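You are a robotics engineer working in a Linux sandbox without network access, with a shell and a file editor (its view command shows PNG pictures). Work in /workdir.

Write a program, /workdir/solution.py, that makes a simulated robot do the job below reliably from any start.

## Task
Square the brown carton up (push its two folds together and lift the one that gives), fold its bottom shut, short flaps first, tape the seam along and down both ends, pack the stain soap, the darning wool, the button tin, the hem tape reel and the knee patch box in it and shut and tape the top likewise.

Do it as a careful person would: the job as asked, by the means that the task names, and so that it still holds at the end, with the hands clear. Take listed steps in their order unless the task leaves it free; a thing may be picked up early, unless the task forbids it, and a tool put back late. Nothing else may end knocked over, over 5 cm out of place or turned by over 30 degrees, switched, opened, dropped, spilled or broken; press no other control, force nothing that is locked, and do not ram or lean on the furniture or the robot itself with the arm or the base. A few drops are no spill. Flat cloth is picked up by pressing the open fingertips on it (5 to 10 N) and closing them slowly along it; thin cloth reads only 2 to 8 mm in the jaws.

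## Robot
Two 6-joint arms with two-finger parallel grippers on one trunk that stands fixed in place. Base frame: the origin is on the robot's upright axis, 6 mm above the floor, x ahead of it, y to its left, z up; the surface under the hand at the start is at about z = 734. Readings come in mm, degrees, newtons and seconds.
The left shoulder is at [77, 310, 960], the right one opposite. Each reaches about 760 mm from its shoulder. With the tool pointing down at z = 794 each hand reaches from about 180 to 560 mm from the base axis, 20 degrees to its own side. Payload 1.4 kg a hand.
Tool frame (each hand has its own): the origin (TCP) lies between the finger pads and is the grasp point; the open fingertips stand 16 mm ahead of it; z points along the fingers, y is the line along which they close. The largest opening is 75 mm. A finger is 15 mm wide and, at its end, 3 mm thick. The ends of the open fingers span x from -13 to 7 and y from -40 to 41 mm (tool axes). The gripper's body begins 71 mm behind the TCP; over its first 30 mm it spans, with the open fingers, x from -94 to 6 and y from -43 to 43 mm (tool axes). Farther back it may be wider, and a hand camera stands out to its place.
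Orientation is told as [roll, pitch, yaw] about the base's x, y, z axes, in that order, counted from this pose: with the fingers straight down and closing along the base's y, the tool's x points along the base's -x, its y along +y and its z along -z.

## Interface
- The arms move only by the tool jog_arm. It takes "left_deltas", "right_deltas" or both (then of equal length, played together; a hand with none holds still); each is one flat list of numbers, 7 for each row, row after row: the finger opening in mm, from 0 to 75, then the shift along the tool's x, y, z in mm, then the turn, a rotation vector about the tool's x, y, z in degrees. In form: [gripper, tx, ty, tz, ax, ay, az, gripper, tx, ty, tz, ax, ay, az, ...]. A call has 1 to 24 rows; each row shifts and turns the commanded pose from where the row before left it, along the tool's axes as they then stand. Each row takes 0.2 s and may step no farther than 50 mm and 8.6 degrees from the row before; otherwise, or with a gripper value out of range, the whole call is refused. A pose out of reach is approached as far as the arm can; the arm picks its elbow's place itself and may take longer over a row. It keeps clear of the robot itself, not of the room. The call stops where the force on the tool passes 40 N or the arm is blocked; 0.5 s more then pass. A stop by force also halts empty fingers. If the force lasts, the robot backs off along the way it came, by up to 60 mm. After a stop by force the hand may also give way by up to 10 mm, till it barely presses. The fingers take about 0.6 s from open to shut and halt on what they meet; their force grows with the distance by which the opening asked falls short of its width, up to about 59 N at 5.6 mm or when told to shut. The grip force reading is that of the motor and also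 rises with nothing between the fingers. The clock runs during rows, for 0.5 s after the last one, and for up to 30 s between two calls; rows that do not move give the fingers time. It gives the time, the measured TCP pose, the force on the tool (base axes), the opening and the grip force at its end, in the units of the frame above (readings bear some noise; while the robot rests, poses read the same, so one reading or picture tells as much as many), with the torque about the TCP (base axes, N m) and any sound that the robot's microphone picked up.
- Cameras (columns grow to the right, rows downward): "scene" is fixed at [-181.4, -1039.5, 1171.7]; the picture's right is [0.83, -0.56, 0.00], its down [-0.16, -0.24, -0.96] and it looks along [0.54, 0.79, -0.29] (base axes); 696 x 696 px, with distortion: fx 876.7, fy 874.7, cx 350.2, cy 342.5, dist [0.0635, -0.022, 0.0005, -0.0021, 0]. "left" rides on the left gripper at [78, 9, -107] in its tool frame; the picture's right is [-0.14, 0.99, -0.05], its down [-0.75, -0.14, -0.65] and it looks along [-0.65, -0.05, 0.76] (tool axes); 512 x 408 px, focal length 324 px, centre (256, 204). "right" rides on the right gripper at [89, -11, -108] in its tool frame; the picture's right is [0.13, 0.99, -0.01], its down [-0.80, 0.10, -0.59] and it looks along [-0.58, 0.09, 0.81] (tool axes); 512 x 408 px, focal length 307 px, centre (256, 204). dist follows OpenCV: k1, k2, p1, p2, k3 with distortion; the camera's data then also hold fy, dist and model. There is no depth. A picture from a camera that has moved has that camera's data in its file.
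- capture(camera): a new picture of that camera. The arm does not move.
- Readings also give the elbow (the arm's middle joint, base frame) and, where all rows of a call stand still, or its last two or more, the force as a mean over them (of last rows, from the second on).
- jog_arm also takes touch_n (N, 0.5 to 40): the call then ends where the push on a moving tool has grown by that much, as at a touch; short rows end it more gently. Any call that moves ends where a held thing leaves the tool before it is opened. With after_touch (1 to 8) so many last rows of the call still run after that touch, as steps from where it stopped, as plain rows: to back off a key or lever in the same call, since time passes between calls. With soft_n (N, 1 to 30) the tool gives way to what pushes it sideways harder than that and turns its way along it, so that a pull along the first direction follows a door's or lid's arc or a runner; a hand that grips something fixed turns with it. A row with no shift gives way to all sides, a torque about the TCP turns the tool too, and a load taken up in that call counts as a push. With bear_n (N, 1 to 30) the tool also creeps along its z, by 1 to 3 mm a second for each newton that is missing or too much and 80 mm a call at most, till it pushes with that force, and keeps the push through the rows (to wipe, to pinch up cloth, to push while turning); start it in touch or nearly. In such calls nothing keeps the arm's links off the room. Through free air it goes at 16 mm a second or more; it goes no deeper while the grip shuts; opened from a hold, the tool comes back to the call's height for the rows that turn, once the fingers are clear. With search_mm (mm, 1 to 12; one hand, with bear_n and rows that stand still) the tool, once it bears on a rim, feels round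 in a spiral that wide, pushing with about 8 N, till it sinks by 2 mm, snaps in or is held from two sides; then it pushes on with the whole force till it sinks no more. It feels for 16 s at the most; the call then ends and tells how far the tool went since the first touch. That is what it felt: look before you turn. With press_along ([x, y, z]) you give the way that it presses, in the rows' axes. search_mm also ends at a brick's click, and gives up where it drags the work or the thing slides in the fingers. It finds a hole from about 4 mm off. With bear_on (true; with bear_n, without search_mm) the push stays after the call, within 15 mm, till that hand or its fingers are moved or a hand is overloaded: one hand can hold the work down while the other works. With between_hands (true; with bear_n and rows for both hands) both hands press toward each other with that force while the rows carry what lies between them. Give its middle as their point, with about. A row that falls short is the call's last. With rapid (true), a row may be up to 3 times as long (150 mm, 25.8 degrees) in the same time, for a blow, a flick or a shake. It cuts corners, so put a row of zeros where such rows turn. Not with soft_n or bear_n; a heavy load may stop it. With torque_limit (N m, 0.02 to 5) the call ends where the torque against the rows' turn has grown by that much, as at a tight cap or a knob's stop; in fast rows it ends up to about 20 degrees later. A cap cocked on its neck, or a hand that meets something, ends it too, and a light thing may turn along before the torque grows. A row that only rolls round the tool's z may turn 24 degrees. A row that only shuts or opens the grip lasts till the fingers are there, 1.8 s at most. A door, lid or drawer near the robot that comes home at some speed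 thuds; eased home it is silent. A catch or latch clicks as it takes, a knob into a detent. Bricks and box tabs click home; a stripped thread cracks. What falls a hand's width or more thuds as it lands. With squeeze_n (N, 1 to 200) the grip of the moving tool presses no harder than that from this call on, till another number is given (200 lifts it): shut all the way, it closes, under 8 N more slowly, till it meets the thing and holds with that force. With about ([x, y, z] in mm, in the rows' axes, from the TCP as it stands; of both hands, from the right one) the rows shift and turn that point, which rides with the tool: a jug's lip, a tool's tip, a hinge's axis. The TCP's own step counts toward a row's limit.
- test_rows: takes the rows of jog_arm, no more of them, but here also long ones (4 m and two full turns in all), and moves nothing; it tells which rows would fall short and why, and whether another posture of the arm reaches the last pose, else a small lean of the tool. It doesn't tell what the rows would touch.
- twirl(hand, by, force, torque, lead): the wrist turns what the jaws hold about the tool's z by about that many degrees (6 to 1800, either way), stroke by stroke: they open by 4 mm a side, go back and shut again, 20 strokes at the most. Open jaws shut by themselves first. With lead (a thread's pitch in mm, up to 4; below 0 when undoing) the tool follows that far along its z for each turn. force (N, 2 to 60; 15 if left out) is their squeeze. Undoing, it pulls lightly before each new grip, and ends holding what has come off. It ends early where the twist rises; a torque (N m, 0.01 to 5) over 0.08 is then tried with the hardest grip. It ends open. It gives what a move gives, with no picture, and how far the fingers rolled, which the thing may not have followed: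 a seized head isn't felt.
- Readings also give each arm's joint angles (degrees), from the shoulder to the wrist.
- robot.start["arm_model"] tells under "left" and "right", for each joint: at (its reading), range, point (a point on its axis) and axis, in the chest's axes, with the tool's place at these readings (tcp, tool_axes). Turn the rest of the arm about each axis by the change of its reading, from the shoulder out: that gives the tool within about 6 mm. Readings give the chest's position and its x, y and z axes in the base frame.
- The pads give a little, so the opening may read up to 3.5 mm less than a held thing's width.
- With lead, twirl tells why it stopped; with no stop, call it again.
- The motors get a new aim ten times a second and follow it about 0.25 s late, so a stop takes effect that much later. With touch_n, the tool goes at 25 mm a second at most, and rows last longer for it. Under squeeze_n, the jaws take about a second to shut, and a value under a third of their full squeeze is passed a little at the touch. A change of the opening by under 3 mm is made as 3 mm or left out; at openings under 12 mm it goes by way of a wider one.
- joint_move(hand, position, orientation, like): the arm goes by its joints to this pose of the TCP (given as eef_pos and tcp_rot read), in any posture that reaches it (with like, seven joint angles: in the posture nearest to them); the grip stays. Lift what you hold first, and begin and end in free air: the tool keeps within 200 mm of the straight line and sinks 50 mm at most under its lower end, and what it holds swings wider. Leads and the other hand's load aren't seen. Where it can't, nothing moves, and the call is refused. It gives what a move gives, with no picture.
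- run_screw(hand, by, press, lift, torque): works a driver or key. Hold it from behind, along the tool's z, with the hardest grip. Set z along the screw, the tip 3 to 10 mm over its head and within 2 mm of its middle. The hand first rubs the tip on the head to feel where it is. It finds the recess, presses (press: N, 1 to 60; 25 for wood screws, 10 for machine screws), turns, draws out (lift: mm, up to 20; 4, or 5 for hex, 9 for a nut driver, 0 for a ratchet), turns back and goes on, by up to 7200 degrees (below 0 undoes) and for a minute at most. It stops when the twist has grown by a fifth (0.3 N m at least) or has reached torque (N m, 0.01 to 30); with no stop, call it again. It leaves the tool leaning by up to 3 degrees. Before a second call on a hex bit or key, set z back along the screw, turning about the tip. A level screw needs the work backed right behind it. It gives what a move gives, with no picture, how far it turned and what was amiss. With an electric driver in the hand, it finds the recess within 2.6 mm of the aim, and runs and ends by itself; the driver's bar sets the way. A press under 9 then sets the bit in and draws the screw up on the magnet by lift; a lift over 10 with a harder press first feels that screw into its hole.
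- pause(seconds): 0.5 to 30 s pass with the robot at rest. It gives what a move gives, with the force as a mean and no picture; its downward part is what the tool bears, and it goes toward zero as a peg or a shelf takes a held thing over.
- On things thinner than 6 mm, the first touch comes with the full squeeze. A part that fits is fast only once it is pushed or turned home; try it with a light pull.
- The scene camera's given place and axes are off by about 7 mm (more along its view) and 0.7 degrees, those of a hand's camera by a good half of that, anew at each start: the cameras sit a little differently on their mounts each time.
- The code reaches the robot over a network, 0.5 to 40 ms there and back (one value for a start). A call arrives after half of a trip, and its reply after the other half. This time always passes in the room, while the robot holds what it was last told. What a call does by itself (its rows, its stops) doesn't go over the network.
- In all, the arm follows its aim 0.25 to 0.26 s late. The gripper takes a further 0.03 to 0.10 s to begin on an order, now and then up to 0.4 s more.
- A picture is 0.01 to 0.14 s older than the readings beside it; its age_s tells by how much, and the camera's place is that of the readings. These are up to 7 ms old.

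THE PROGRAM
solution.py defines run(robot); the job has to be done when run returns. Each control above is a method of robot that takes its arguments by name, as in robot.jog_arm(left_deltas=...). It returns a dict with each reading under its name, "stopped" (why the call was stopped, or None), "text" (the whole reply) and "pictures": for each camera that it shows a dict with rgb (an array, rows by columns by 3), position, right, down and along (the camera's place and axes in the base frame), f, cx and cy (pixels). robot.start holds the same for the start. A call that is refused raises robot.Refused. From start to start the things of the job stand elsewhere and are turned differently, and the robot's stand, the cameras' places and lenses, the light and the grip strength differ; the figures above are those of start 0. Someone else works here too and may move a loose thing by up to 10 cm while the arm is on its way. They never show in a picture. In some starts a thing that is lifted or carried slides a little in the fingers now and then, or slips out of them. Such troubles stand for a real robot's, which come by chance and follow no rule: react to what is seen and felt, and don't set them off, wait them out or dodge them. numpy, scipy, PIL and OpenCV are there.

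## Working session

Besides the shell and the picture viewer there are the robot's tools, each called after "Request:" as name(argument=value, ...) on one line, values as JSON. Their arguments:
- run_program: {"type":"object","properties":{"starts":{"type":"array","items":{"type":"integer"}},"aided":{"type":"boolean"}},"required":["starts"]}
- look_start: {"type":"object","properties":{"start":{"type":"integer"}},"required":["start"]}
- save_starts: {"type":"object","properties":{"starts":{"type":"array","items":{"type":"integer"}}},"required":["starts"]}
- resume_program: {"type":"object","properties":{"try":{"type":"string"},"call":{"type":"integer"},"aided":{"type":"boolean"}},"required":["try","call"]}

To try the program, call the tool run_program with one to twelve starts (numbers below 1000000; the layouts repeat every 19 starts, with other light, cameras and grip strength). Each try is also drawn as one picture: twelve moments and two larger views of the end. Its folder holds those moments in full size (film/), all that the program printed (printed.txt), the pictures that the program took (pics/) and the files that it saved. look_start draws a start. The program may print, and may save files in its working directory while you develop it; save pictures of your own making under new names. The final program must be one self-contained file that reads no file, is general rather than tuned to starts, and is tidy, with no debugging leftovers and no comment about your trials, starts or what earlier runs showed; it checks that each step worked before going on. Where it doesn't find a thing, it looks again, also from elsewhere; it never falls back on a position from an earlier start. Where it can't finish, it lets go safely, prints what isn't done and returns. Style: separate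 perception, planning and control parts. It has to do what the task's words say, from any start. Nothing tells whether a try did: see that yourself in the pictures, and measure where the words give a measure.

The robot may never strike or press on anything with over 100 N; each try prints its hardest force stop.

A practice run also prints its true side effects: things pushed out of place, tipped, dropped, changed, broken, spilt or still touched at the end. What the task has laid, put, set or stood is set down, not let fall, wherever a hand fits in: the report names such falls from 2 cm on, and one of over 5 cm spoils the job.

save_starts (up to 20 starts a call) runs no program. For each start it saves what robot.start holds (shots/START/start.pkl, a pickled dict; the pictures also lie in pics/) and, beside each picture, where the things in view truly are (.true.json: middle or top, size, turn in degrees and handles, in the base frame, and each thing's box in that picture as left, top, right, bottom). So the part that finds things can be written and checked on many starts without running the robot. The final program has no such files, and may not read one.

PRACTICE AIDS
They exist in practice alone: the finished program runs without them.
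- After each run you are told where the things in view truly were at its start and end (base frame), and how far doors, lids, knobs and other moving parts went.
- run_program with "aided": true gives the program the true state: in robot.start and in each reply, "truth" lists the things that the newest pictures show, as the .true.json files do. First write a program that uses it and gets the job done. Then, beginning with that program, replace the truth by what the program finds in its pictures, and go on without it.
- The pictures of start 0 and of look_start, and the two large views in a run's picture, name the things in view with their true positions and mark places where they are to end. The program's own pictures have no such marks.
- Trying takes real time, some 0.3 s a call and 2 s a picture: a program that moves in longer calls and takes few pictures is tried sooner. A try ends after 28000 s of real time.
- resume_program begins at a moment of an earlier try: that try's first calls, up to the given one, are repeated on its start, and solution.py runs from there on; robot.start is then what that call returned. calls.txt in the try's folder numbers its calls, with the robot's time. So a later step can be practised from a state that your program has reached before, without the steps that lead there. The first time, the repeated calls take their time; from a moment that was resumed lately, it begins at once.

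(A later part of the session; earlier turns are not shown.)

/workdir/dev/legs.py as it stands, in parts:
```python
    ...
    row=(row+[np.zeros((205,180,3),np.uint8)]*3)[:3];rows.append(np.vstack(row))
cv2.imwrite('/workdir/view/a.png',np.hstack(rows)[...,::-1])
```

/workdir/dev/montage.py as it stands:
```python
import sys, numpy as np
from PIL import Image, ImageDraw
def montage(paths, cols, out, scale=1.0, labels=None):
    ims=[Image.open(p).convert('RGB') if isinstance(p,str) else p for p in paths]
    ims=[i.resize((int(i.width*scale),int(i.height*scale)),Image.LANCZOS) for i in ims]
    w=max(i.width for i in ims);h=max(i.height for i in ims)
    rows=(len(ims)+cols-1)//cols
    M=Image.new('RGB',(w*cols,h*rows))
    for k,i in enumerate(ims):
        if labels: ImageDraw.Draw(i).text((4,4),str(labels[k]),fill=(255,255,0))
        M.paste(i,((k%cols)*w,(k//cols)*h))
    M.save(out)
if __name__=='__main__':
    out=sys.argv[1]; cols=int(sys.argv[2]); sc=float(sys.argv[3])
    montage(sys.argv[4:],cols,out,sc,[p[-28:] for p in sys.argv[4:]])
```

Request:
run_program(starts=[126,127,128,129,130,131,132,133])

```text
start 126: the program ran to its end; ended at 839 s after 400 calls; force stops 0; side effects: none; picture: runs/079_start126/film.png
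truly, at the start (base frame, mm): brown carton middle [501.0, -103.0, 749.0], turned -72.0 degrees; stain soap middle [471.0, 104.0, 767.0], turned 63.0 degrees; brown carton inside top [458.0, -116.0, 826.0], turned -72.0 degrees; darning wool middle [544.0, 156.0, 773.0], turned -100.0 degrees; button tin middle [365.0, 136.0, 767.0], turned 44.0 degrees; hem tape reel middle [462.0, 220.0, 767.0], turned -154.0 degrees; knee patch box middle [366.0, 221.0, 764.0], turned -150.0 degrees; brown carton left bottom flap middle [409.0, -95.0, 756.0], turned to 0.0 degrees (shut 90.0, open 0.0); brown carton front bottom flap middle [416.0, -130.0, 749.0], turned to 0.0 degrees (shut 90.0, open 0.0); goods board middle [460.0, 156.0, 750.0], turned -99.0 degrees; brown carton left wall middle [490.0, -69.0, 756.0], turned to 2.0 degrees (shut 90.0, open 0.0); brown carton back bottom flap middle [462.0, -272.0, 758.0], turned to 0.0 degrees (shut 90.0, open 0.0); brown carton right bottom flap middle [476.0, -305.0, 752.0], turned to -0.0 degrees (shut 90.0, open 0.0); brown carton back wall middle [547.0, -245.0, 758.0], turned to 178.0 degrees (shut 90.0, open 0.0); brown carton left top flap middle [571.0, -43.0, 756.0], turned to 0.0 degrees (shut 90.0, open 0.0); brown carton front top flap middle [585.0, -75.0, 749.0], turned to 0.0 degrees (shut 90.0, open 0.0)
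truly, at the end (base frame, mm): brown carton middle [463.0, -1.0, 879.0], turned 94.0 degrees; brown carton inside top [386.0, -7.0, 922.0], turned 94.0 degrees; brown carton right wall middle [379.0, 102.0, 878.0], turned to 92.3 degrees (shut 90.0, open 0.0); brown carton right bottom flap middle [382.0, 64.0, 924.0], turned to 91.1 degrees (shut 90.0, open 0.0); brown carton left wall middle [395.0, -121.0, 876.0], turned to 92.3 degrees (shut 90.0, open 0.0); brown carton back bottom flap middle [305.0, -19.0, 963.0], turned to -5.4 degrees (shut 90.0, open 0.0); brown carton left bottom flap middle [390.0, -84.0, 921.0], turned to 92.7 degrees (shut 90.0, open 0.0); brown carton front bottom flap middle [431.0, -4.0, 952.0], turned to 53.4 degrees (shut 90.0, open 0.0); brown carton back wall middle [311.0, -18.0, 875.0], turned to 87.7 degrees (shut 90.0, open 0.0); goods board middle [457.0, 163.0, 750.0], turned -99.0 degrees; red tape gun middle [496.0, -537.0, 776.0], turned 16.0 degrees; brown carton left top flap middle [397.0, -119.0, 791.0], turned to 1.0 degrees (shut 90.0, open 0.0); brown carton back top flap middle [315.0, -17.0, 786.0], turned to 2.8 degrees (shut 90.0, open 0.0)
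truly, parts that move: brown carton left bottom flap turns from 90 (shut) to 0 (open) degrees: 0 at the start, -0.4 to 154.7 on the way, 92.7 at the end; brown carton front bottom flap turns from 90 (shut) to 0 (open) degrees: 0 at the start, -3.3 to 90.5 on the way, 53.4 at the end; brown carton left wall turns from 90 (shut) to 0 (open) degrees: 2 at the start, 2 to 135 on the way, 92.3 at the end; brown carton back bottom flap turns from 90 (shut) to 0 (open) degrees: 0 at the start, -36.7 to 90.3 on the way, -5.4 at the end; brown carton right bottom flap turns from 90 (shut) to 0 (open) degrees: -0 at the start, -0 to 151.5 on the way, 91.1 at the end; brown carton back wall turns from 90 (shut) to 0 (open) degrees: 178 at the start, 45 to 178 on the way, 87.7 at the end; brown carton left top flap turns from 90 (shut) to 0 (open) degrees: 0 at the start, 0 to 1.9 on the way, 1 at the end; brown carton front top flap turns from 90 (shut) to 0 (open) degrees: 0 at the start, -4.1 to 2.9 on the way, -4.1 at the end
Setback: the tape was not heard to part.
Not done: tape the bottom, turn the carton over, pack the goods, fold the top shut, tape the top (the carton was not found).

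start 127: the program ran to its end; ended at 784 s after 379 calls; force stops 0; side effects: none; picture: runs/079_start127/film.png
truly, at the start (base frame, mm): brown carton middle [501.0, -140.0, 747.0], turned -72.0 degrees; stain soap middle [518.0, 117.0, 765.0], turned 118.0 degrees; brown carton inside top [458.0, -154.0, 823.0], turned -72.0 degrees; darning wool middle [416.0, 173.0, 771.0], turned -49.0 degrees; button tin middle [398.0, 89.0, 764.0], turned 53.0 degrees; hem tape reel middle [505.0, 210.0, 765.0], turned -48.0 degrees; knee patch box middle [599.0, 148.0, 762.0], turned 113.0 degrees; brown carton left bottom flap middle [409.0, -132.0, 753.0], turned to 0.0 degrees (shut 90.0, open 0.0); brown carton front bottom flap middle [416.0, -167.0, 747.0], turned to 0.0 degrees (shut 90.0, open 0.0); brown carton left wall middle [490.0, -107.0, 753.0], turned to 2.0 degrees (shut 90.0, open 0.0); brown carton back bottom flap middle [462.0, -310.0, 756.0], turned to 0.0 degrees (shut 90.0, open 0.0); brown carton right bottom flap middle [476.0, -342.0, 749.0], turned to -0.0 degrees (shut 90.0, open 0.0); brown carton left top flap middle [571.0, -81.0, 753.0], turned to 0.0 degrees (shut 90.0, open 0.0); brown carton back wall middle [546.0, -283.0, 756.0], turned to 178.0 degrees (shut 90.0, open 0.0); brown carton front top flap middle [585.0, -113.0, 747.0], turned to 0.0 degrees (shut 90.0, open 0.0); brown carton right wall middle [557.0, -316.0, 749.0], turned to 2.0 degrees (shut 90.0, open 0.0)
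truly, at the end (base frame, mm): brown carton middle [521.0, -63.0, 871.0], turned 114.0 degrees; brown carton inside top [451.0, -95.0, 916.0], turned 114.0 degrees; darning wool middle [416.0, 173.0, 771.0], turned -49.0 degrees; brown carton left bottom flap middle [482.0, -159.0, 917.0], turned to 91.1 degrees (shut 90.0, open 0.0); brown carton back bottom flap middle [414.0, -105.0, 922.0], turned to 90.0 degrees (shut 90.0, open 0.0); brown carton back wall middle [379.0, -121.0, 871.0], turned to 92.5 degrees (shut 90.0, open 0.0); brown carton left wall middle [496.0, -194.0, 871.0], turned to 87.5 degrees (shut 90.0, open 0.0); brown carton right wall middle [404.0, 10.0, 871.0], turned to 87.5 degrees (shut 90.0, open 0.0); brown carton right bottom flap middle [418.0, -26.0, 918.0], turned to 90.3 degrees (shut 90.0, open 0.0); brown carton front bottom flap middle [487.0, -79.0, 922.0], turned to 90.3 degrees (shut 90.0, open 0.0); brown carton back top flap middle [378.0, -121.0, 783.0], turned to -0.7 degrees (shut 90.0, open 0.0); brown carton left top flap middle [496.0, -194.0, 787.0], turned to 0.8 degrees (shut 90.0, open 0.0); red tape gun middle [518.0, -517.0, 774.0], turned 7.0 degrees; goods board middle [512.0, 144.0, 748.0], turned -86.0 degrees; brown carton right top flap middle [404.0, 10.0, 787.0], turned to 0.0 degrees (shut 90.0, open 0.0)
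truly, parts that move: brown carton left bottom flap turns from 90 (shut) to 0 (open) degrees: 0 at the start, -2.1 to 152.5 on the way, 91.1 at the end; brown carton front bottom flap turns from 90 (shut) to 0 (open) degrees: 0 at the start, -3.5 to 90.4 on the way, 90.3 at the end; brown carton left wall turns from 90 (shut) to 0 (open) degrees: 2 at the start, 2 to 135 on the way, 87.5 at the end; brown carton back bottom flap turns from 90 (shut) to 0 (open) degrees: 0 at the start, -14.9 to 90.3 on the way, 90 at the end; brown carton right bottom flap turns from 90 (shut) to 0 (open) degrees: -0 at the start, -0 to 151.5 on the way, 90.3 at the end; brown carton left top flap turns from 90 (shut) to 0 (open) degrees: 0 at the start, 0 to 0.9 on the way, 0.8 at the end; brown carton back wall turns from 90 (shut) to 0 (open) degrees: 178 at the start, 45 to 178 on the way, 92.5 at the end; brown carton front top flap turns from 90 (shut) to 0 (open) degrees: 0 at the start, 0 to 2.4 on the way, 1.3 at the end
Setback: the tape was not heard to part.
Not done: tape the bottom, turn the carton over, pack the goods, fold the top shut, tape the top (the carton was not found).

start 128: the program ran to its end; ended at 1901 s after 898 calls; force stops 0; side effects: none; picture: runs/079_start128/film.png
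truly, at the start (base frame, mm): stain soap middle [427.0, 4.0, 770.0], turned -117.0 degrees; brown carton inside top [408.0, -238.0, 828.0], turned -97.0 degrees; darning wool middle [366.0, 94.0, 776.0], turned 21.0 degrees; button tin middle [332.0, 18.0, 769.0], turned 147.0 degrees; hem tape reel middle [457.0, 77.0, 770.0], turned 128.0 degrees; knee patch box middle [536.0, -22.0, 767.0], turned -85.0 degrees; brown carton left bottom flap middle [372.0, -198.0, 758.0], turned to 0.0 degrees (shut 90.0, open 0.0); brown carton front bottom flap middle [364.0, -232.0, 752.0], turned to 0.0 degrees (shut 90.0, open 0.0); brown carton left wall middle [456.0, -209.0, 758.0], turned to 2.0 degrees (shut 90.0, open 0.0); brown carton back bottom flap middle [344.0, -381.0, 761.0], turned to 0.0 degrees (shut 90.0, open 0.0); brown carton right bottom flap middle [344.0, -416.0, 754.0], turned to -0.0 degrees (shut 90.0, open 0.0); brown carton back wall middle [433.0, -392.0, 761.0], turned to 178.0 degrees (shut 90.0, open 0.0); brown carton left top flap middle [541.0, -220.0, 758.0], turned to 0.0 degrees (shut 90.0, open 0.0); brown carton front top flap middle [540.0, -255.0, 752.0], turned to 0.0 degrees (shut 90.0, open 0.0); brown carton right wall middle [428.0, -427.0, 754.0], turned to 2.0 degrees (shut 90.0, open 0.0); brown carton back top flap middle [521.0, -404.0, 761.0], turned to 0.0 degrees (shut 90.0, open 0.0)
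truly, at the end (base frame, mm): brown carton middle [478.0, -117.0, 802.0], turned -3.0 degrees; brown carton left top flap middle [404.0, -189.0, 849.0], turned to 90.1 degrees (shut 90.0, open 0.0); brown carton back top flap middle [479.0, -232.0, 853.0], turned to 90.3 degrees (shut 90.0, open 0.0); brown carton left wall middle [366.0, -189.0, 802.0], turned to 87.5 degrees (shut 90.0, open 0.0); brown carton back wall middle [477.0, -270.0, 802.0], turned to 92.5 degrees (shut 90.0, open 0.0); brown carton front top flap middle [476.0, -155.0, 853.0], turned to 90.3 degrees (shut 90.0, open 0.0); red tape gun middle [341.0, -630.0, 779.0], turned -14.0 degrees; brown carton back bottom flap middle [479.0, -232.0, 752.0], turned to 90.0 degrees (shut 90.0, open 0.0)
truly, parts that move: brown carton left bottom flap turns from 90 (shut) to 0 (open) degrees: 0 at the start, 0 to 153 on the way, 89.7 at the end; brown carton front bottom flap turns from 90 (shut) to 0 (open) degrees: 0 at the start, -3 to 90.4 on the way, 90 at the end; brown carton left wall turns from 90 (shut) to 0 (open) degrees: 2 at the start, 2 to 135 on the way, 87.5 at the end; brown carton back bottom flap turns from 90 (shut) to 0 (open) degrees: 0 at the start, -16.9 to 90.3 on the way, 90 at the end; brown carton right bottom flap turns from 90 (shut) to 0 (open) degrees: -0 at the start, -0.1 to 151.4 on the way, 89.7 at the end; brown carton back wall turns from 90 (shut) to 0 (open) degrees: 178 at the start, 45 to 178 on the way, 92.5 at the end; brown carton left top flap turns from 90 (shut) to 0 (open) degrees: 0 at the start, -1.4 to 146.4 on the way, 90.1 at the end; brown carton front top flap turns from 90 (shut) to 0 (open) degrees: 0 at the start, -2.5 to 90.4 on the way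, 90.3 at the end
Setback: the fingers missed the flap.
The carton is packed and sealed.

start 129: the program ran to its end; ended at 1536 s after 730 calls; force stops 0; side effects: parcel is still touched; parcel front top is still touched; parcel wool is still touched; parcel tin is still touched; picture: runs/079_start129/film.png
truly, at the start (base frame, mm): brown carton middle [484.0, -26.0, 741.0], turned -86.0 degrees; stain soap middle [343.0, 260.0, 759.0], turned 78.0 degrees; brown carton inside top [440.0, -29.0, 817.0], turned -86.0 degrees; darning wool middle [426.0, 162.0, 765.0], turned -152.0 degrees; button tin middle [346.0, 158.0, 758.0], turned -164.0 degrees; hem tape reel middle [425.0, 247.0, 759.0], turned 105.0 degrees; knee patch box middle [516.0, 197.0, 756.0], turned -19.0 degrees; brown carton left bottom flap middle [397.0, 3.0, 747.0], turned to 0.0 degrees (shut 90.0, open 0.0); brown carton front bottom flap middle [396.0, -33.0, 741.0], turned to 0.0 degrees (shut 90.0, open 0.0); brown carton back bottom flap middle [407.0, -182.0, 750.0], turned to 0.0 degrees (shut 90.0, open 0.0); brown carton left wall middle [481.0, 9.0, 747.0], turned to 2.0 degrees (shut 90.0, open 0.0); goods board middle [433.0, 205.0, 742.0], turned -84.0 degrees; brown carton right bottom flap middle [414.0, -217.0, 743.0], turned to -0.0 degrees (shut 90.0, open 0.0); brown carton back wall middle [496.0, -175.0, 750.0], turned to 178.0 degrees (shut 90.0, open 0.0); brown carton right wall middle [498.0, -211.0, 743.0], turned to 2.0 degrees (shut 90.0, open 0.0); brown carton left top flap middle [566.0, 16.0, 747.0], turned to 0.0 degrees (shut 90.0, open 0.0)
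truly, at the end (base frame, mm): brown carton middle [269.0, -347.0, 1086.0], turned -30.0 degrees; stain soap middle [255.0, -370.0, 1053.0], turned -122.0 degrees; brown carton inside top [238.0, -422.0, 1048.0], turned -30.0 degrees; darning wool middle [217.0, -447.0, 1067.0], turned 60.0 degrees; button tin middle [217.0, -462.0, 1104.0], turned -20.0 degrees; hem tape reel middle [333.0, -419.0, 1083.0], turned 135.0 degrees; knee patch box middle [369.0, -7.0, 750.0], turned -1.0 degrees; brown carton front bottom flap middle [259.0, -390.0, 1040.0], turned to 89.8 degrees (shut 90.0, open 0.0); brown carton right bottom flap middle [301.0, -461.0, 1068.0], turned to 89.7 degrees (shut 90.0, open 0.0); brown carton back bottom flap middle [224.0, -459.0, 1046.0], turned to 89.5 degrees (shut 90.0, open 0.0); brown carton right wall middle [323.0, -468.0, 1124.0], turned to 87.8 degrees (shut 90.0, open 0.0); brown carton back wall middle [193.0, -481.0, 1098.0], turned to 92.2 degrees (shut 90.0, open 0.0); brown carton front top flap middle [251.0, -327.0, 1171.0], turned to -3.8 degrees (shut 90.0, open 0.0); brown carton right top flap middle [306.0, -451.0, 1205.0], turned to -1.0 degrees (shut 90.0, open 0.0); brown carton left wall middle [138.0, -360.0, 1060.0], turned to 87.8 degrees (shut 90.0, open 0.0); brown carton back top flap middle [175.0, -463.0, 1183.0], turned to 0.2 degrees (shut 90.0, open 0.0)
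truly, parts that move: brown carton left bottom flap turns from 90 (shut) to 0 (open) degrees: 0 at the start, 0 to 156 on the way, 89.6 at the end; brown carton front bottom flap turns from 90 (shut) to 0 (open) degrees: 0 at the start, -5.5 to 90.4 on the way, 89.8 at the end; brown carton back bottom flap turns from 90 (shut) to 0 (open) degrees: 0 at the start, -9 to 90.4 on the way, 89.5 at the end; brown carton left wall turns from 90 (shut) to 0 (open) degrees: 2 at the start, 2 to 135 on the way, 87.8 at the end; brown carton right bottom flap turns from 90 (shut) to 0 (open) degrees: -0 at the start, -0 to 154 on the way, 89.7 at the end; brown carton back wall turns from 90 (shut) to 0 (open) degrees: 178 at the start, 45 to 178 on the way, 92.2 at the end; brown carton right wall turns from 90 (shut) to 0 (open) degrees: 2 at the start, 2 to 135 on the way, 87.8 at the end; brown carton left top flap turns from 90 (shut) to 0 (open) degrees: 0 at the start, -1.3 to 2.7 on the way, 1.4 at the end
Setback: the fingers missed the flap.
Setback: the fingers missed the hem tape reel.
Setback: the hem tape reel met something on its way down.
Setback: the fingers did not get round the knee patch box.
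Not done: pack the goods, fold the top shut, tape the top (the carton was not found).

start 130: the program ran to its end; ended at 1824 s after 879 calls; force stops 0; side effects: none; picture: runs/079_start130/film.png
truly, at the start (base frame, mm): brown carton middle [509.0, -170.0, 733.0], turned -62.0 degrees; stain soap middle [485.0, 70.0, 751.0], turned -114.0 degrees; brown carton inside top [470.0, -192.0, 809.0], turned -62.0 degrees; darning wool middle [406.0, 144.0, 757.0], turned -109.0 degrees; button tin middle [380.0, 80.0, 750.0], turned 62.0 degrees; hem tape reel middle [519.0, 144.0, 751.0], turned 68.0 degrees; knee patch box middle [599.0, 106.0, 748.0], turned 24.0 degrees; brown carton left bottom flap middle [417.0, -180.0, 739.0], turned to 0.0 degrees (shut 90.0, open 0.0); brown carton front bottom flap middle [431.0, -213.0, 733.0], turned to 0.0 degrees (shut 90.0, open 0.0); brown carton left wall middle [492.0, -139.0, 739.0], turned to 2.0 degrees (shut 90.0, open 0.0); brown carton back bottom flap middle [502.0, -344.0, 742.0], turned to 0.0 degrees (shut 90.0, open 0.0); brown carton right bottom flap middle [522.0, -373.0, 735.0], turned to -0.0 degrees (shut 90.0, open 0.0); brown carton left top flap middle [567.0, -99.0, 739.0], turned to 0.0 degrees (shut 90.0, open 0.0); brown carton back wall middle [580.0, -302.0, 742.0], turned to 178.0 degrees (shut 90.0, open 0.0); brown carton front top flap middle [587.0, -128.0, 733.0], turned to 0.0 degrees (shut 90.0, open 0.0); brown carton right wall middle [597.0, -333.0, 735.0], turned to 2.0 degrees (shut 90.0, open 0.0)
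truly, at the end (base frame, mm): brown carton middle [483.0, -102.0, 783.0], turned 2.0 degrees; brown carton left top flap middle [415.0, -180.0, 830.0], turned to 90.0 degrees (shut 90.0, open 0.0); brown carton back top flap middle [493.0, -218.0, 834.0], turned to 90.3 degrees (shut 90.0, open 0.0); brown carton left wall middle [377.0, -183.0, 783.0], turned to 87.5 degrees (shut 90.0, open 0.0); brown carton back wall middle [494.0, -256.0, 783.0], turned to 92.5 degrees (shut 90.0, open 0.0); red tape gun middle [445.0, -529.0, 760.0], turned -29.0 degrees; brown carton front top flap middle [484.0, -141.0, 834.0], turned to 90.3 degrees (shut 90.0, open 0.0); brown carton back bottom flap middle [493.0, -218.0, 733.0], turned to 90.0 degrees (shut 90.0, open 0.0)
truly, parts that move: brown carton left bottom flap turns from 90 (shut) to 0 (open) degrees: 0 at the start, 0 to 152.2 on the way, 89.7 at the end; brown carton front bottom flap turns from 90 (shut) to 0 (open) degrees: 0 at the start, -3.2 to 90.4 on the way, 90 at the end; brown carton left wall turns from 90 (shut) to 0 (open) degrees: 2 at the start, 2 to 135 on the way, 87.5 at the end; brown carton back bottom flap turns from 90 (shut) to 0 (open) degrees: 0 at the start, -9.6 to 90.4 on the way, 90 at the end; brown carton right bottom flap turns from 90 (shut) to 0 (open) degrees: -0 at the start, -0 to 150.1 on the way, 89.7 at the end; brown carton left top flap turns from 90 (shut) to 0 (open) degrees: 0 at the start, -1.4 to 146.3 on the way, 90 at the end; brown carton back wall turns from 90 (shut) to 0 (open) degrees: 178 at the start, 45 to 178 on the way, 92.5 at the end; brown carton front top flap turns from 90 (shut) to 0 (open) degrees: 0 at the start, -0.3 to 90.4 on the way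, 90.3 at the end
The carton is packed and sealed.

start 131: the program ran to its end; ended at 1862 s after 881 calls; force stops 0; side effects: none; picture: runs/079_start131/film.png
truly, at the start (base frame, mm): stain soap middle [552.0, 25.0, 768.0], turned 116.0 degrees; brown carton inside top [416.0, -274.0, 827.0], turned -82.0 degrees; darning wool middle [460.0, -3.0, 774.0], turned 54.0 degrees; button tin middle [363.0, 1.0, 768.0], turned -107.0 degrees; hem tape reel middle [461.0, 111.0, 768.0], turned 20.0 degrees; knee patch box middle [378.0, 88.0, 765.0], turned -180.0 degrees; brown carton left bottom flap middle [372.0, -245.0, 756.0], turned to 0.0 degrees (shut 90.0, open 0.0); brown carton front bottom flap middle [372.0, -280.0, 750.0], turned to 0.0 degrees (shut 90.0, open 0.0); brown carton left wall middle [456.0, -234.0, 756.0], turned to 2.0 degrees (shut 90.0, open 0.0); brown carton back bottom flap middle [392.0, -429.0, 759.0], turned to 0.0 degrees (shut 90.0, open 0.0); brown carton right bottom flap middle [401.0, -463.0, 752.0], turned to -0.0 degrees (shut 90.0, open 0.0); brown carton back wall middle [480.0, -417.0, 759.0], turned to 178.0 degrees (shut 90.0, open 0.0); brown carton left top flap middle [540.0, -222.0, 756.0], turned to 0.0 degrees (shut 90.0, open 0.0); brown carton right wall middle [485.0, -452.0, 752.0], turned to 2.0 degrees (shut 90.0, open 0.0); brown carton front top flap middle [548.0, -257.0, 750.0], turned to 0.0 degrees (shut 90.0, open 0.0); brown carton back top flap middle [568.0, -405.0, 759.0], turned to 0.0 degrees (shut 90.0, open 0.0)
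truly, at the end (base frame, mm): brown carton middle [479.0, -105.0, 800.0], turned 0.0 degrees; brown carton left top flap middle [409.0, -180.0, 847.0], turned to 90.0 degrees (shut 90.0, open 0.0); brown carton back top flap middle [486.0, -220.0, 851.0], turned to 90.3 degrees (shut 90.0, open 0.0); brown carton left wall middle [371.0, -182.0, 800.0], turned to 87.4 degrees (shut 90.0, open 0.0); brown carton back wall middle [485.0, -259.0, 800.0], turned to 92.6 degrees (shut 90.0, open 0.0); brown carton front top flap middle [479.0, -143.0, 851.0], turned to 90.3 degrees (shut 90.0, open 0.0); red tape gun middle [409.0, -633.0, 777.0], turned -26.0 degrees; brown carton back bottom flap middle [486.0, -220.0, 750.0], turned to 90.0 degrees (shut 90.0, open 0.0)
truly, parts that move: brown carton left bottom flap turns from 90 (shut) to 0 (open) degrees: 0 at the start, 0 to 152.9 on the way, 89.7 at the end; brown carton front bottom flap turns from 90 (shut) to 0 (open) degrees: 0 at the start, -3.7 to 90.4 on the way, 90 at the end; brown carton left wall turns from 90 (shut) to 0 (open) degrees: 2 at the start, 2 to 135 on the way, 87.4 at the end; brown carton back bottom flap turns from 90 (shut) to 0 (open) degrees: 0 at the start, -13.2 to 90.4 on the way, 90 at the end; brown carton right bottom flap turns from 90 (shut) to 0 (open) degrees: -0 at the start, -0.1 to 152.1 on the way, 89.7 at the end; brown carton back wall turns from 90 (shut) to 0 (open) degrees: 178 at the start, 45 to 178 on the way, 92.6 at the end; brown carton left top flap turns from 90 (shut) to 0 (open) degrees: 0 at the start, -1.4 to 146.4 on the way, 90 at the end; brown carton right wall turns from 90 (shut) to 0 (open) degrees: 2 at the start, 2 to 135 on the way, 87.4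 at the end
The carton is packed and sealed.

start 132: the program ran to its end; ended at 832 s after 391 calls; force stops 0; side effects: none; picture: runs/079_start132/film.png
truly, at the start (base frame, mm): brown carton middle [436.0, -278.0, 745.0], turned -91.0 degrees; stain soap middle [422.0, 54.0, 763.0], turned -92.0 degrees; brown carton inside top [391.0, -277.0, 822.0], turned -91.0 degrees; darning wool middle [478.0, -37.0, 769.0], turned -136.0 degrees; button tin middle [393.0, -18.0, 763.0], turned 170.0 degrees; hem tape reel middle [502.0, 55.0, 763.0], turned 165.0 degrees; knee patch box middle [588.0, -9.0, 760.0], turned 116.0 degrees; brown carton left bottom flap middle [351.0, -242.0, 752.0], turned to 0.0 degrees (shut 90.0, open 0.0); brown carton front bottom flap middle [347.0, -277.0, 745.0], turned to 0.0 degrees (shut 90.0, open 0.0); brown carton left wall middle [436.0, -243.0, 752.0], turned to 2.0 degrees (shut 90.0, open 0.0); brown carton back bottom flap middle [345.0, -427.0, 754.0], turned to 0.0 degrees (shut 90.0, open 0.0); brown carton back wall middle [434.0, -428.0, 754.0], turned to 178.0 degrees (shut 90.0, open 0.0); brown carton right bottom flap middle [349.0, -462.0, 748.0], turned to -0.0 degrees (shut 90.0, open 0.0); brown carton left top flap middle [521.0, -244.0, 752.0], turned to 0.0 degrees (shut 90.0, open 0.0); brown carton front top flap middle [525.0, -279.0, 745.0], turned to 0.0 degrees (shut 90.0, open 0.0); brown carton right wall middle [434.0, -463.0, 748.0], turned to 2.0 degrees (shut 90.0, open 0.0)
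truly, at the end (base frame, mm): brown carton middle [374.0, -154.0, 868.0], turned -57.0 degrees; stain soap middle [424.0, 65.0, 763.0], turned -83.0 degrees; brown carton front bottom flap middle [356.0, -169.0, 954.0], turned to -5.7 degrees (shut 90.0, open 0.0); brown carton right bottom flap middle [473.0, -184.0, 927.0], turned to 92.7 degrees (shut 90.0, open 0.0); brown carton right wall middle [500.0, -210.0, 882.0], turned to 87.4 degrees (shut 90.0, open 0.0); brown carton back bottom flap middle [468.0, -104.0, 971.0], turned to 47.3 degrees (shut 90.0, open 0.0); brown carton left bottom flap middle [390.0, -62.0, 931.0], turned to 92.4 degrees (shut 90.0, open 0.0); brown carton left wall middle [378.0, -22.0, 889.0], turned to 87.4 degrees (shut 90.0, open 0.0); red tape gun middle [324.0, -659.0, 772.0], turned -16.0 degrees; brown carton front top flap middle [392.0, -139.0, 783.0], turned to 5.9 degrees (shut 90.0, open 0.0); brown carton right top flap middle [514.0, -197.0, 799.0], turned to 1.5 degrees (shut 90.0, open 0.0); brown carton back wall middle [504.0, -78.0, 902.0], turned to 92.6 degrees (shut 90.0, open 0.0); brown carton left top flap middle [392.0, -9.0, 806.0], turned to -1.5 degrees (shut 90.0, open 0.0)
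truly, parts that move: brown carton left bottom flap turns from 90 (shut) to 0 (open) degrees: 0 at the start, 0 to 153.5 on the way, 92.4 at the end; brown carton front bottom flap turns from 90 (shut) to 0 (open) degrees: 0 at the start, -40.4 to 90.3 on the way, -5.7 at the end; brown carton left wall turns from 90 (shut) to 0 (open) degrees: 2 at the start, 2 to 135 on the way, 87.4 at the end; brown carton back bottom flap turns from 90 (shut) to 0 (open) degrees: 0 at the start, -17.8 to 91.6 on the way, 47.3 at the end; brown carton back wall turns from 90 (shut) to 0 (open) degrees: 178 at the start, 45 to 178 on the way, 92.6 at the end; brown carton right bottom flap turns from 90 (shut) to 0 (open) degrees: -0 at the start, -0 to 154.1 on the way, 92.7 at the end; brown carton left top flap turns from 90 (shut) to 0 (open) degrees: 0 at the start, -1.5 to 0 on the way, -1.5 at the end; brown carton front top flap turns from 90 (shut) to 0 (open) degrees: 0 at the start, -1.3 to 5.9 on the way, 5.9 at the end
Setback: the tape was not heard to part.
Not done: tape the bottom, turn the carton over, pack the goods, fold the top shut, tape the top (the carton was not found).

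start 133: the program ran to its end; ended at 2095 s after 968 calls; force stops 0; side effects: none; picture: runs/079_start133/film.png
truly, at the start (base frame, mm): brown carton middle [496.0, -139.0, 751.0], turned -72.0 degrees; stain soap middle [551.0, 109.0, 769.0], turned -174.0 degrees; brown carton inside top [454.0, -152.0, 828.0], turned -72.0 degrees; darning wool middle [459.0, 69.0, 775.0], turned 110.0 degrees; button tin middle [356.0, 53.0, 769.0], turned -112.0 degrees; hem tape reel middle [458.0, 171.0, 769.0], turned 121.0 degrees; knee patch box middle [358.0, 139.0, 766.0], turned -122.0 degrees; brown carton left bottom flap middle [405.0, -131.0, 757.0], turned to 0.0 degrees (shut 90.0, open 0.0); brown carton front bottom flap middle [412.0, -166.0, 751.0], turned to 0.0 degrees (shut 90.0, open 0.0); brown carton left wall middle [486.0, -105.0, 757.0], turned to 2.0 degrees (shut 90.0, open 0.0); brown carton back bottom flap middle [458.0, -308.0, 760.0], turned to 0.0 degrees (shut 90.0, open 0.0); brown carton right bottom flap middle [472.0, -341.0, 753.0], turned to -0.0 degrees (shut 90.0, open 0.0); brown carton back wall middle [542.0, -281.0, 760.0], turned to 178.0 degrees (shut 90.0, open 0.0); brown carton left top flap middle [567.0, -79.0, 757.0], turned to 0.0 degrees (shut 90.0, open 0.0); brown carton front top flap middle [581.0, -111.0, 751.0], turned to 0.0 degrees (shut 90.0, open 0.0); brown carton right wall middle [553.0, -315.0, 753.0], turned to 2.0 degrees (shut 90.0, open 0.0)
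truly, at the end (base frame, mm): brown carton middle [465.0, -84.0, 801.0], turned 2.0 degrees; brown carton left top flap middle [397.0, -162.0, 848.0], turned to 90.0 degrees (shut 90.0, open 0.0); brown carton back top flap middle [476.0, -199.0, 852.0], turned to 90.3 degrees (shut 90.0, open 0.0); brown carton left wall middle [359.0, -165.0, 801.0], turned to 87.6 degrees (shut 90.0, open 0.0); brown carton back wall middle [477.0, -238.0, 801.0], turned to 92.4 degrees (shut 90.0, open 0.0); brown carton front top flap middle [467.0, -122.0, 852.0], turned to 90.3 degrees (shut 90.0, open 0.0); goods board middle [462.0, 111.0, 752.0], turned -86.0 degrees; red tape gun middle [489.0, -556.0, 778.0], turned -7.0 degrees; brown carton back bottom flap middle [476.0, -199.0, 751.0], turned to 90.0 degrees (shut 90.0, open 0.0)
truly, parts that move: brown carton left bottom flap turns from 90 (shut) to 0 (open) degrees: 0 at the start, 0 to 154.7 on the way, 89.7 at the end; brown carton front bottom flap turns from 90 (shut) to 0 (open) degrees: 0 at the start, -3.5 to 90.5 on the way, 90 at the end; brown carton left wall turns from 90 (shut) to 0 (open) degrees: 2 at the start, 2 to 135 on the way, 87.6 at the end; brown carton back bottom flap turns from 90 (shut) to 0 (open) degrees: 0 at the start, -9.5 to 90.4 on the way, 90 at the end; brown carton right bottom flap turns from 90 (shut) to 0 (open) degrees: -0 at the start, -0 to 153.8 on the way, 89.7 at the end; brown carton back wall turns from 90 (shut) to 0 (open) degrees: 178 at the start, 45 to 178 on the way, 92.4 at the end; brown carton left top flap turns from 90 (shut) to 0 (open) degrees: 0 at the start, -1.4 to 149.6 on the way, 90 at the end; brown carton front top flap turns from 90 (shut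) to 0 (open) degrees: 0 at the start, -2.9 to 90.4 on the way, 90.3 at the end
Setback: the hem tape reel met something on its way down.
Setback: the hem tape reel met something on its way down.
Setback: the hem tape reel met something on its way down.
Setback: a thing slipped out of the fingers.
The carton is packed and sealed.
```

```bash
cd /workdir; ls runs/079_start127/pics | tail -12 | tr '\n' ' '; ls runs/079_start127/film; sed -n '300,365p' runs/079_start127/calls.txt | cut -c1-60 | tr '\n' ';' | cut -c1-900; cat dev/pics.py; git -C /workdir status 2>&1 | head -1; diff old/src_ctx13/55_plans.py src/55_plans.py | grep -A8 UP_FAR | head -20
```

```text
411_left.json 411_left.png 412_right.json 412_right.png 417_left.json 417_left.png 418_right.json 418_right.png 423_left.json 423_left.png 424_right.json 424_right.png 00_0s.png
01_25s.png
02_71s.png
03_96s.png
04_138s.png
05_171s.png
06_251s.png
07_324s.png
08_401s.png
09_506s.png
10_692s.png
11_784s.png
300 627.5 s jog_arm;301 629.7 s jog_arm;302 635.2 s jog_arm;303 639.7 s jog_arm;304 639.7 s capture;305 643.1 s jog_arm;306 644.0 s jog_arm;307 645.0 s jog_arm;308 645.9 s jog_arm;309 646.8 s jog_arm;310 647.7 s jog_arm;311 649.1 s jog_arm;312 650.3 s jog_arm;313 651.4 s jog_arm;314 652.7 s jog_arm;315 654.2 s jog_arm;316 655.6 s jog_arm;317 656.9 s jog_arm;318 657.8 s jog_arm;319 659.4 s jog_arm;320 660.9 s jog_arm;321 661.8 s jog_arm;322 663.0 s jog_arm;323 664.1 s jog_arm;324 667.4 s jog_arm;325 668.8 s jog_arm;326 670.1 s jog_arm;327 671.4 s jog_arm;328 673.4 s jog_arm;329 675.5 s jog_arm;330 677.6 s jog_arm;331 679.8 s jog_arm;332 681.7 s jog_arm;333 683.0 s jog_arm;334 684.1 s jog_arm;335 685.5 s jog_arm;336 686.8 s jog_arm;337 687.9 s jog_arm;338 689.1 s jog_arm;339 690.1 s jog_arm;340 691.2 s jog_arm;341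 692.3 s jog_arm;342 693.3 s jog_arm;343 694.8 s jog_arm;344 696.3 s jog_arm;
import sys,glob,os,subprocess
sys.path.insert(0,'/workdir/dev')
from montage import *
import argparse
ap=argparse.ArgumentParser();ap.add_argument('-r',default=None);ap.add_argument('-c',type=int,default=3);ap.add_argument('-w',type=int,default=512);ap.add_argument('-k',default='');ap.add_argument('-b',default=None);ap.add_argument('-s',default=':');ap.add_argument('-o',default='a')
a=ap.parse_args()
d=glob.glob('/workdir/runs/%s_*'%a.r)[0] if a.r else subprocess.getoutput('/workdir/dev/last')
fs=sorted(glob.glob(d+'/pics/*.png'),key=lambda f:int(os.path.basename(f).split('_')[0]))
fs=[f for f in fs if '/000_' not in f and a.k in os.path.basename(f)]
fs=eval('fs[%s]'%a.s) if ':' in a.s else [fs[i] for i in eval('[%s]'%a.s)]
ims=[]
for f in fs:
    i=Image.open(f)
    if 'scene' in f:
        if a.b: i=i.crop(eval(a.b))
    else: i=i.rotate(180)
    ims.append(i.resize((a.w,int(a.w*i.height/i.width)),Image.LANCZOS))
montage(ims,a.c,'/workdir/view/%s.png'%a.o,1,[os.path.basename(f) for f in fs])
bash: line 921: git: command not found
< UP_FAR_END = [Roll(-138, -61, 20, 0), Roll(-OFF_END, -61, 19, 1), Roll(-OFF_END, -61, 19, 5.5),
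<               *(Roll(-OFF_END, up, 19, 5.5, 90) for up in (-52, -42, -31, -20)), Roll(-OFF_END, -10, 21, 5, 90)]
---
> UP_FAR_END = [Roll(-138, -63, 20, 0), Roll(-OFF_END, -63, 19, 1), *(Roll(-OFF_END, up, 19, 5.5) for up in (-61, -57)),
>               *(Roll(-OFF_END, up, 19, 5.5, 90) for up in (-51, -42, -31, -20)), Roll(-OFF_END, -10, 21, 5, 90)]
397c397
<     extremes = READY, *UP_FAR_END[::6], ONTO_LID[1], ALONG_SEAM[-1], *DOWN_NEAR_END[3::3], *CUTTING[::4]
---
>     extremes = READY, *UP_FAR_END[::7], ONTO_LID[1], ALONG_SEAM[-1], *DOWN_NEAR_END[3::3], *CUTTING[::4]
461a462
> OUT_OF_CARTON = 25, 25, 30, 40, 40, 40
482a484,493
> def plan_putting_back(scene, hand, held):
>     """The way up from where a held thing lay; it is set down tilted or turned only if the arm needs that."""
>     def tool(x):
>         there = scene.things[held.name].pose @ turn('z', x[..., 2])
>         return there @ resting(held, x[..., 0], x[..., 1]) @ inv(held.pose)
```

```bash
cd /workdir; cat > /tmp/m.py <<'E'
from montage import *
import glob
fs=[]
for s,idx in((127,(10,11)),(126,(10,11)),(132,(10,11)),(129,(10,11))): L=sorted(glob.glob('/workdir/runs/079_start%d/film/*.png'%s));fs+=[L[i] for i in idx]
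ims=[Image.open(f).convert('RGB') for f in fs];print(ims[0].size)
montage([i.resize((400,int(400*i.height/i.width))) for i in ims],4,'/workdir/view/a.png',1,[f.split('start')[1].replace('/film','') for f in fs])
E
dev/py /tmp/m.py; dev/use "real='all',calls=1400,until='4step'"
```

```text
(640, 400)
```

View /workdir/view/a.png

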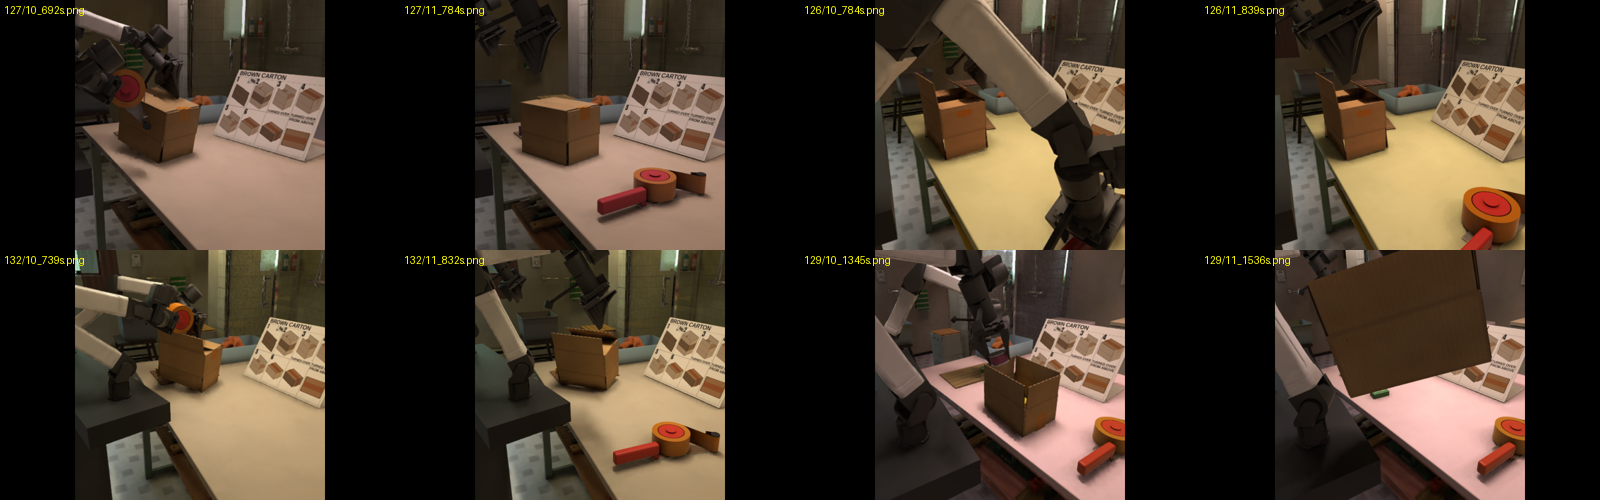

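```bash
cd /workdir; cp runs/079_start126/solution.py old/solution_079.py; dev/use "real='all',calls=760,until='6step'"
```

```text
(no output)
```

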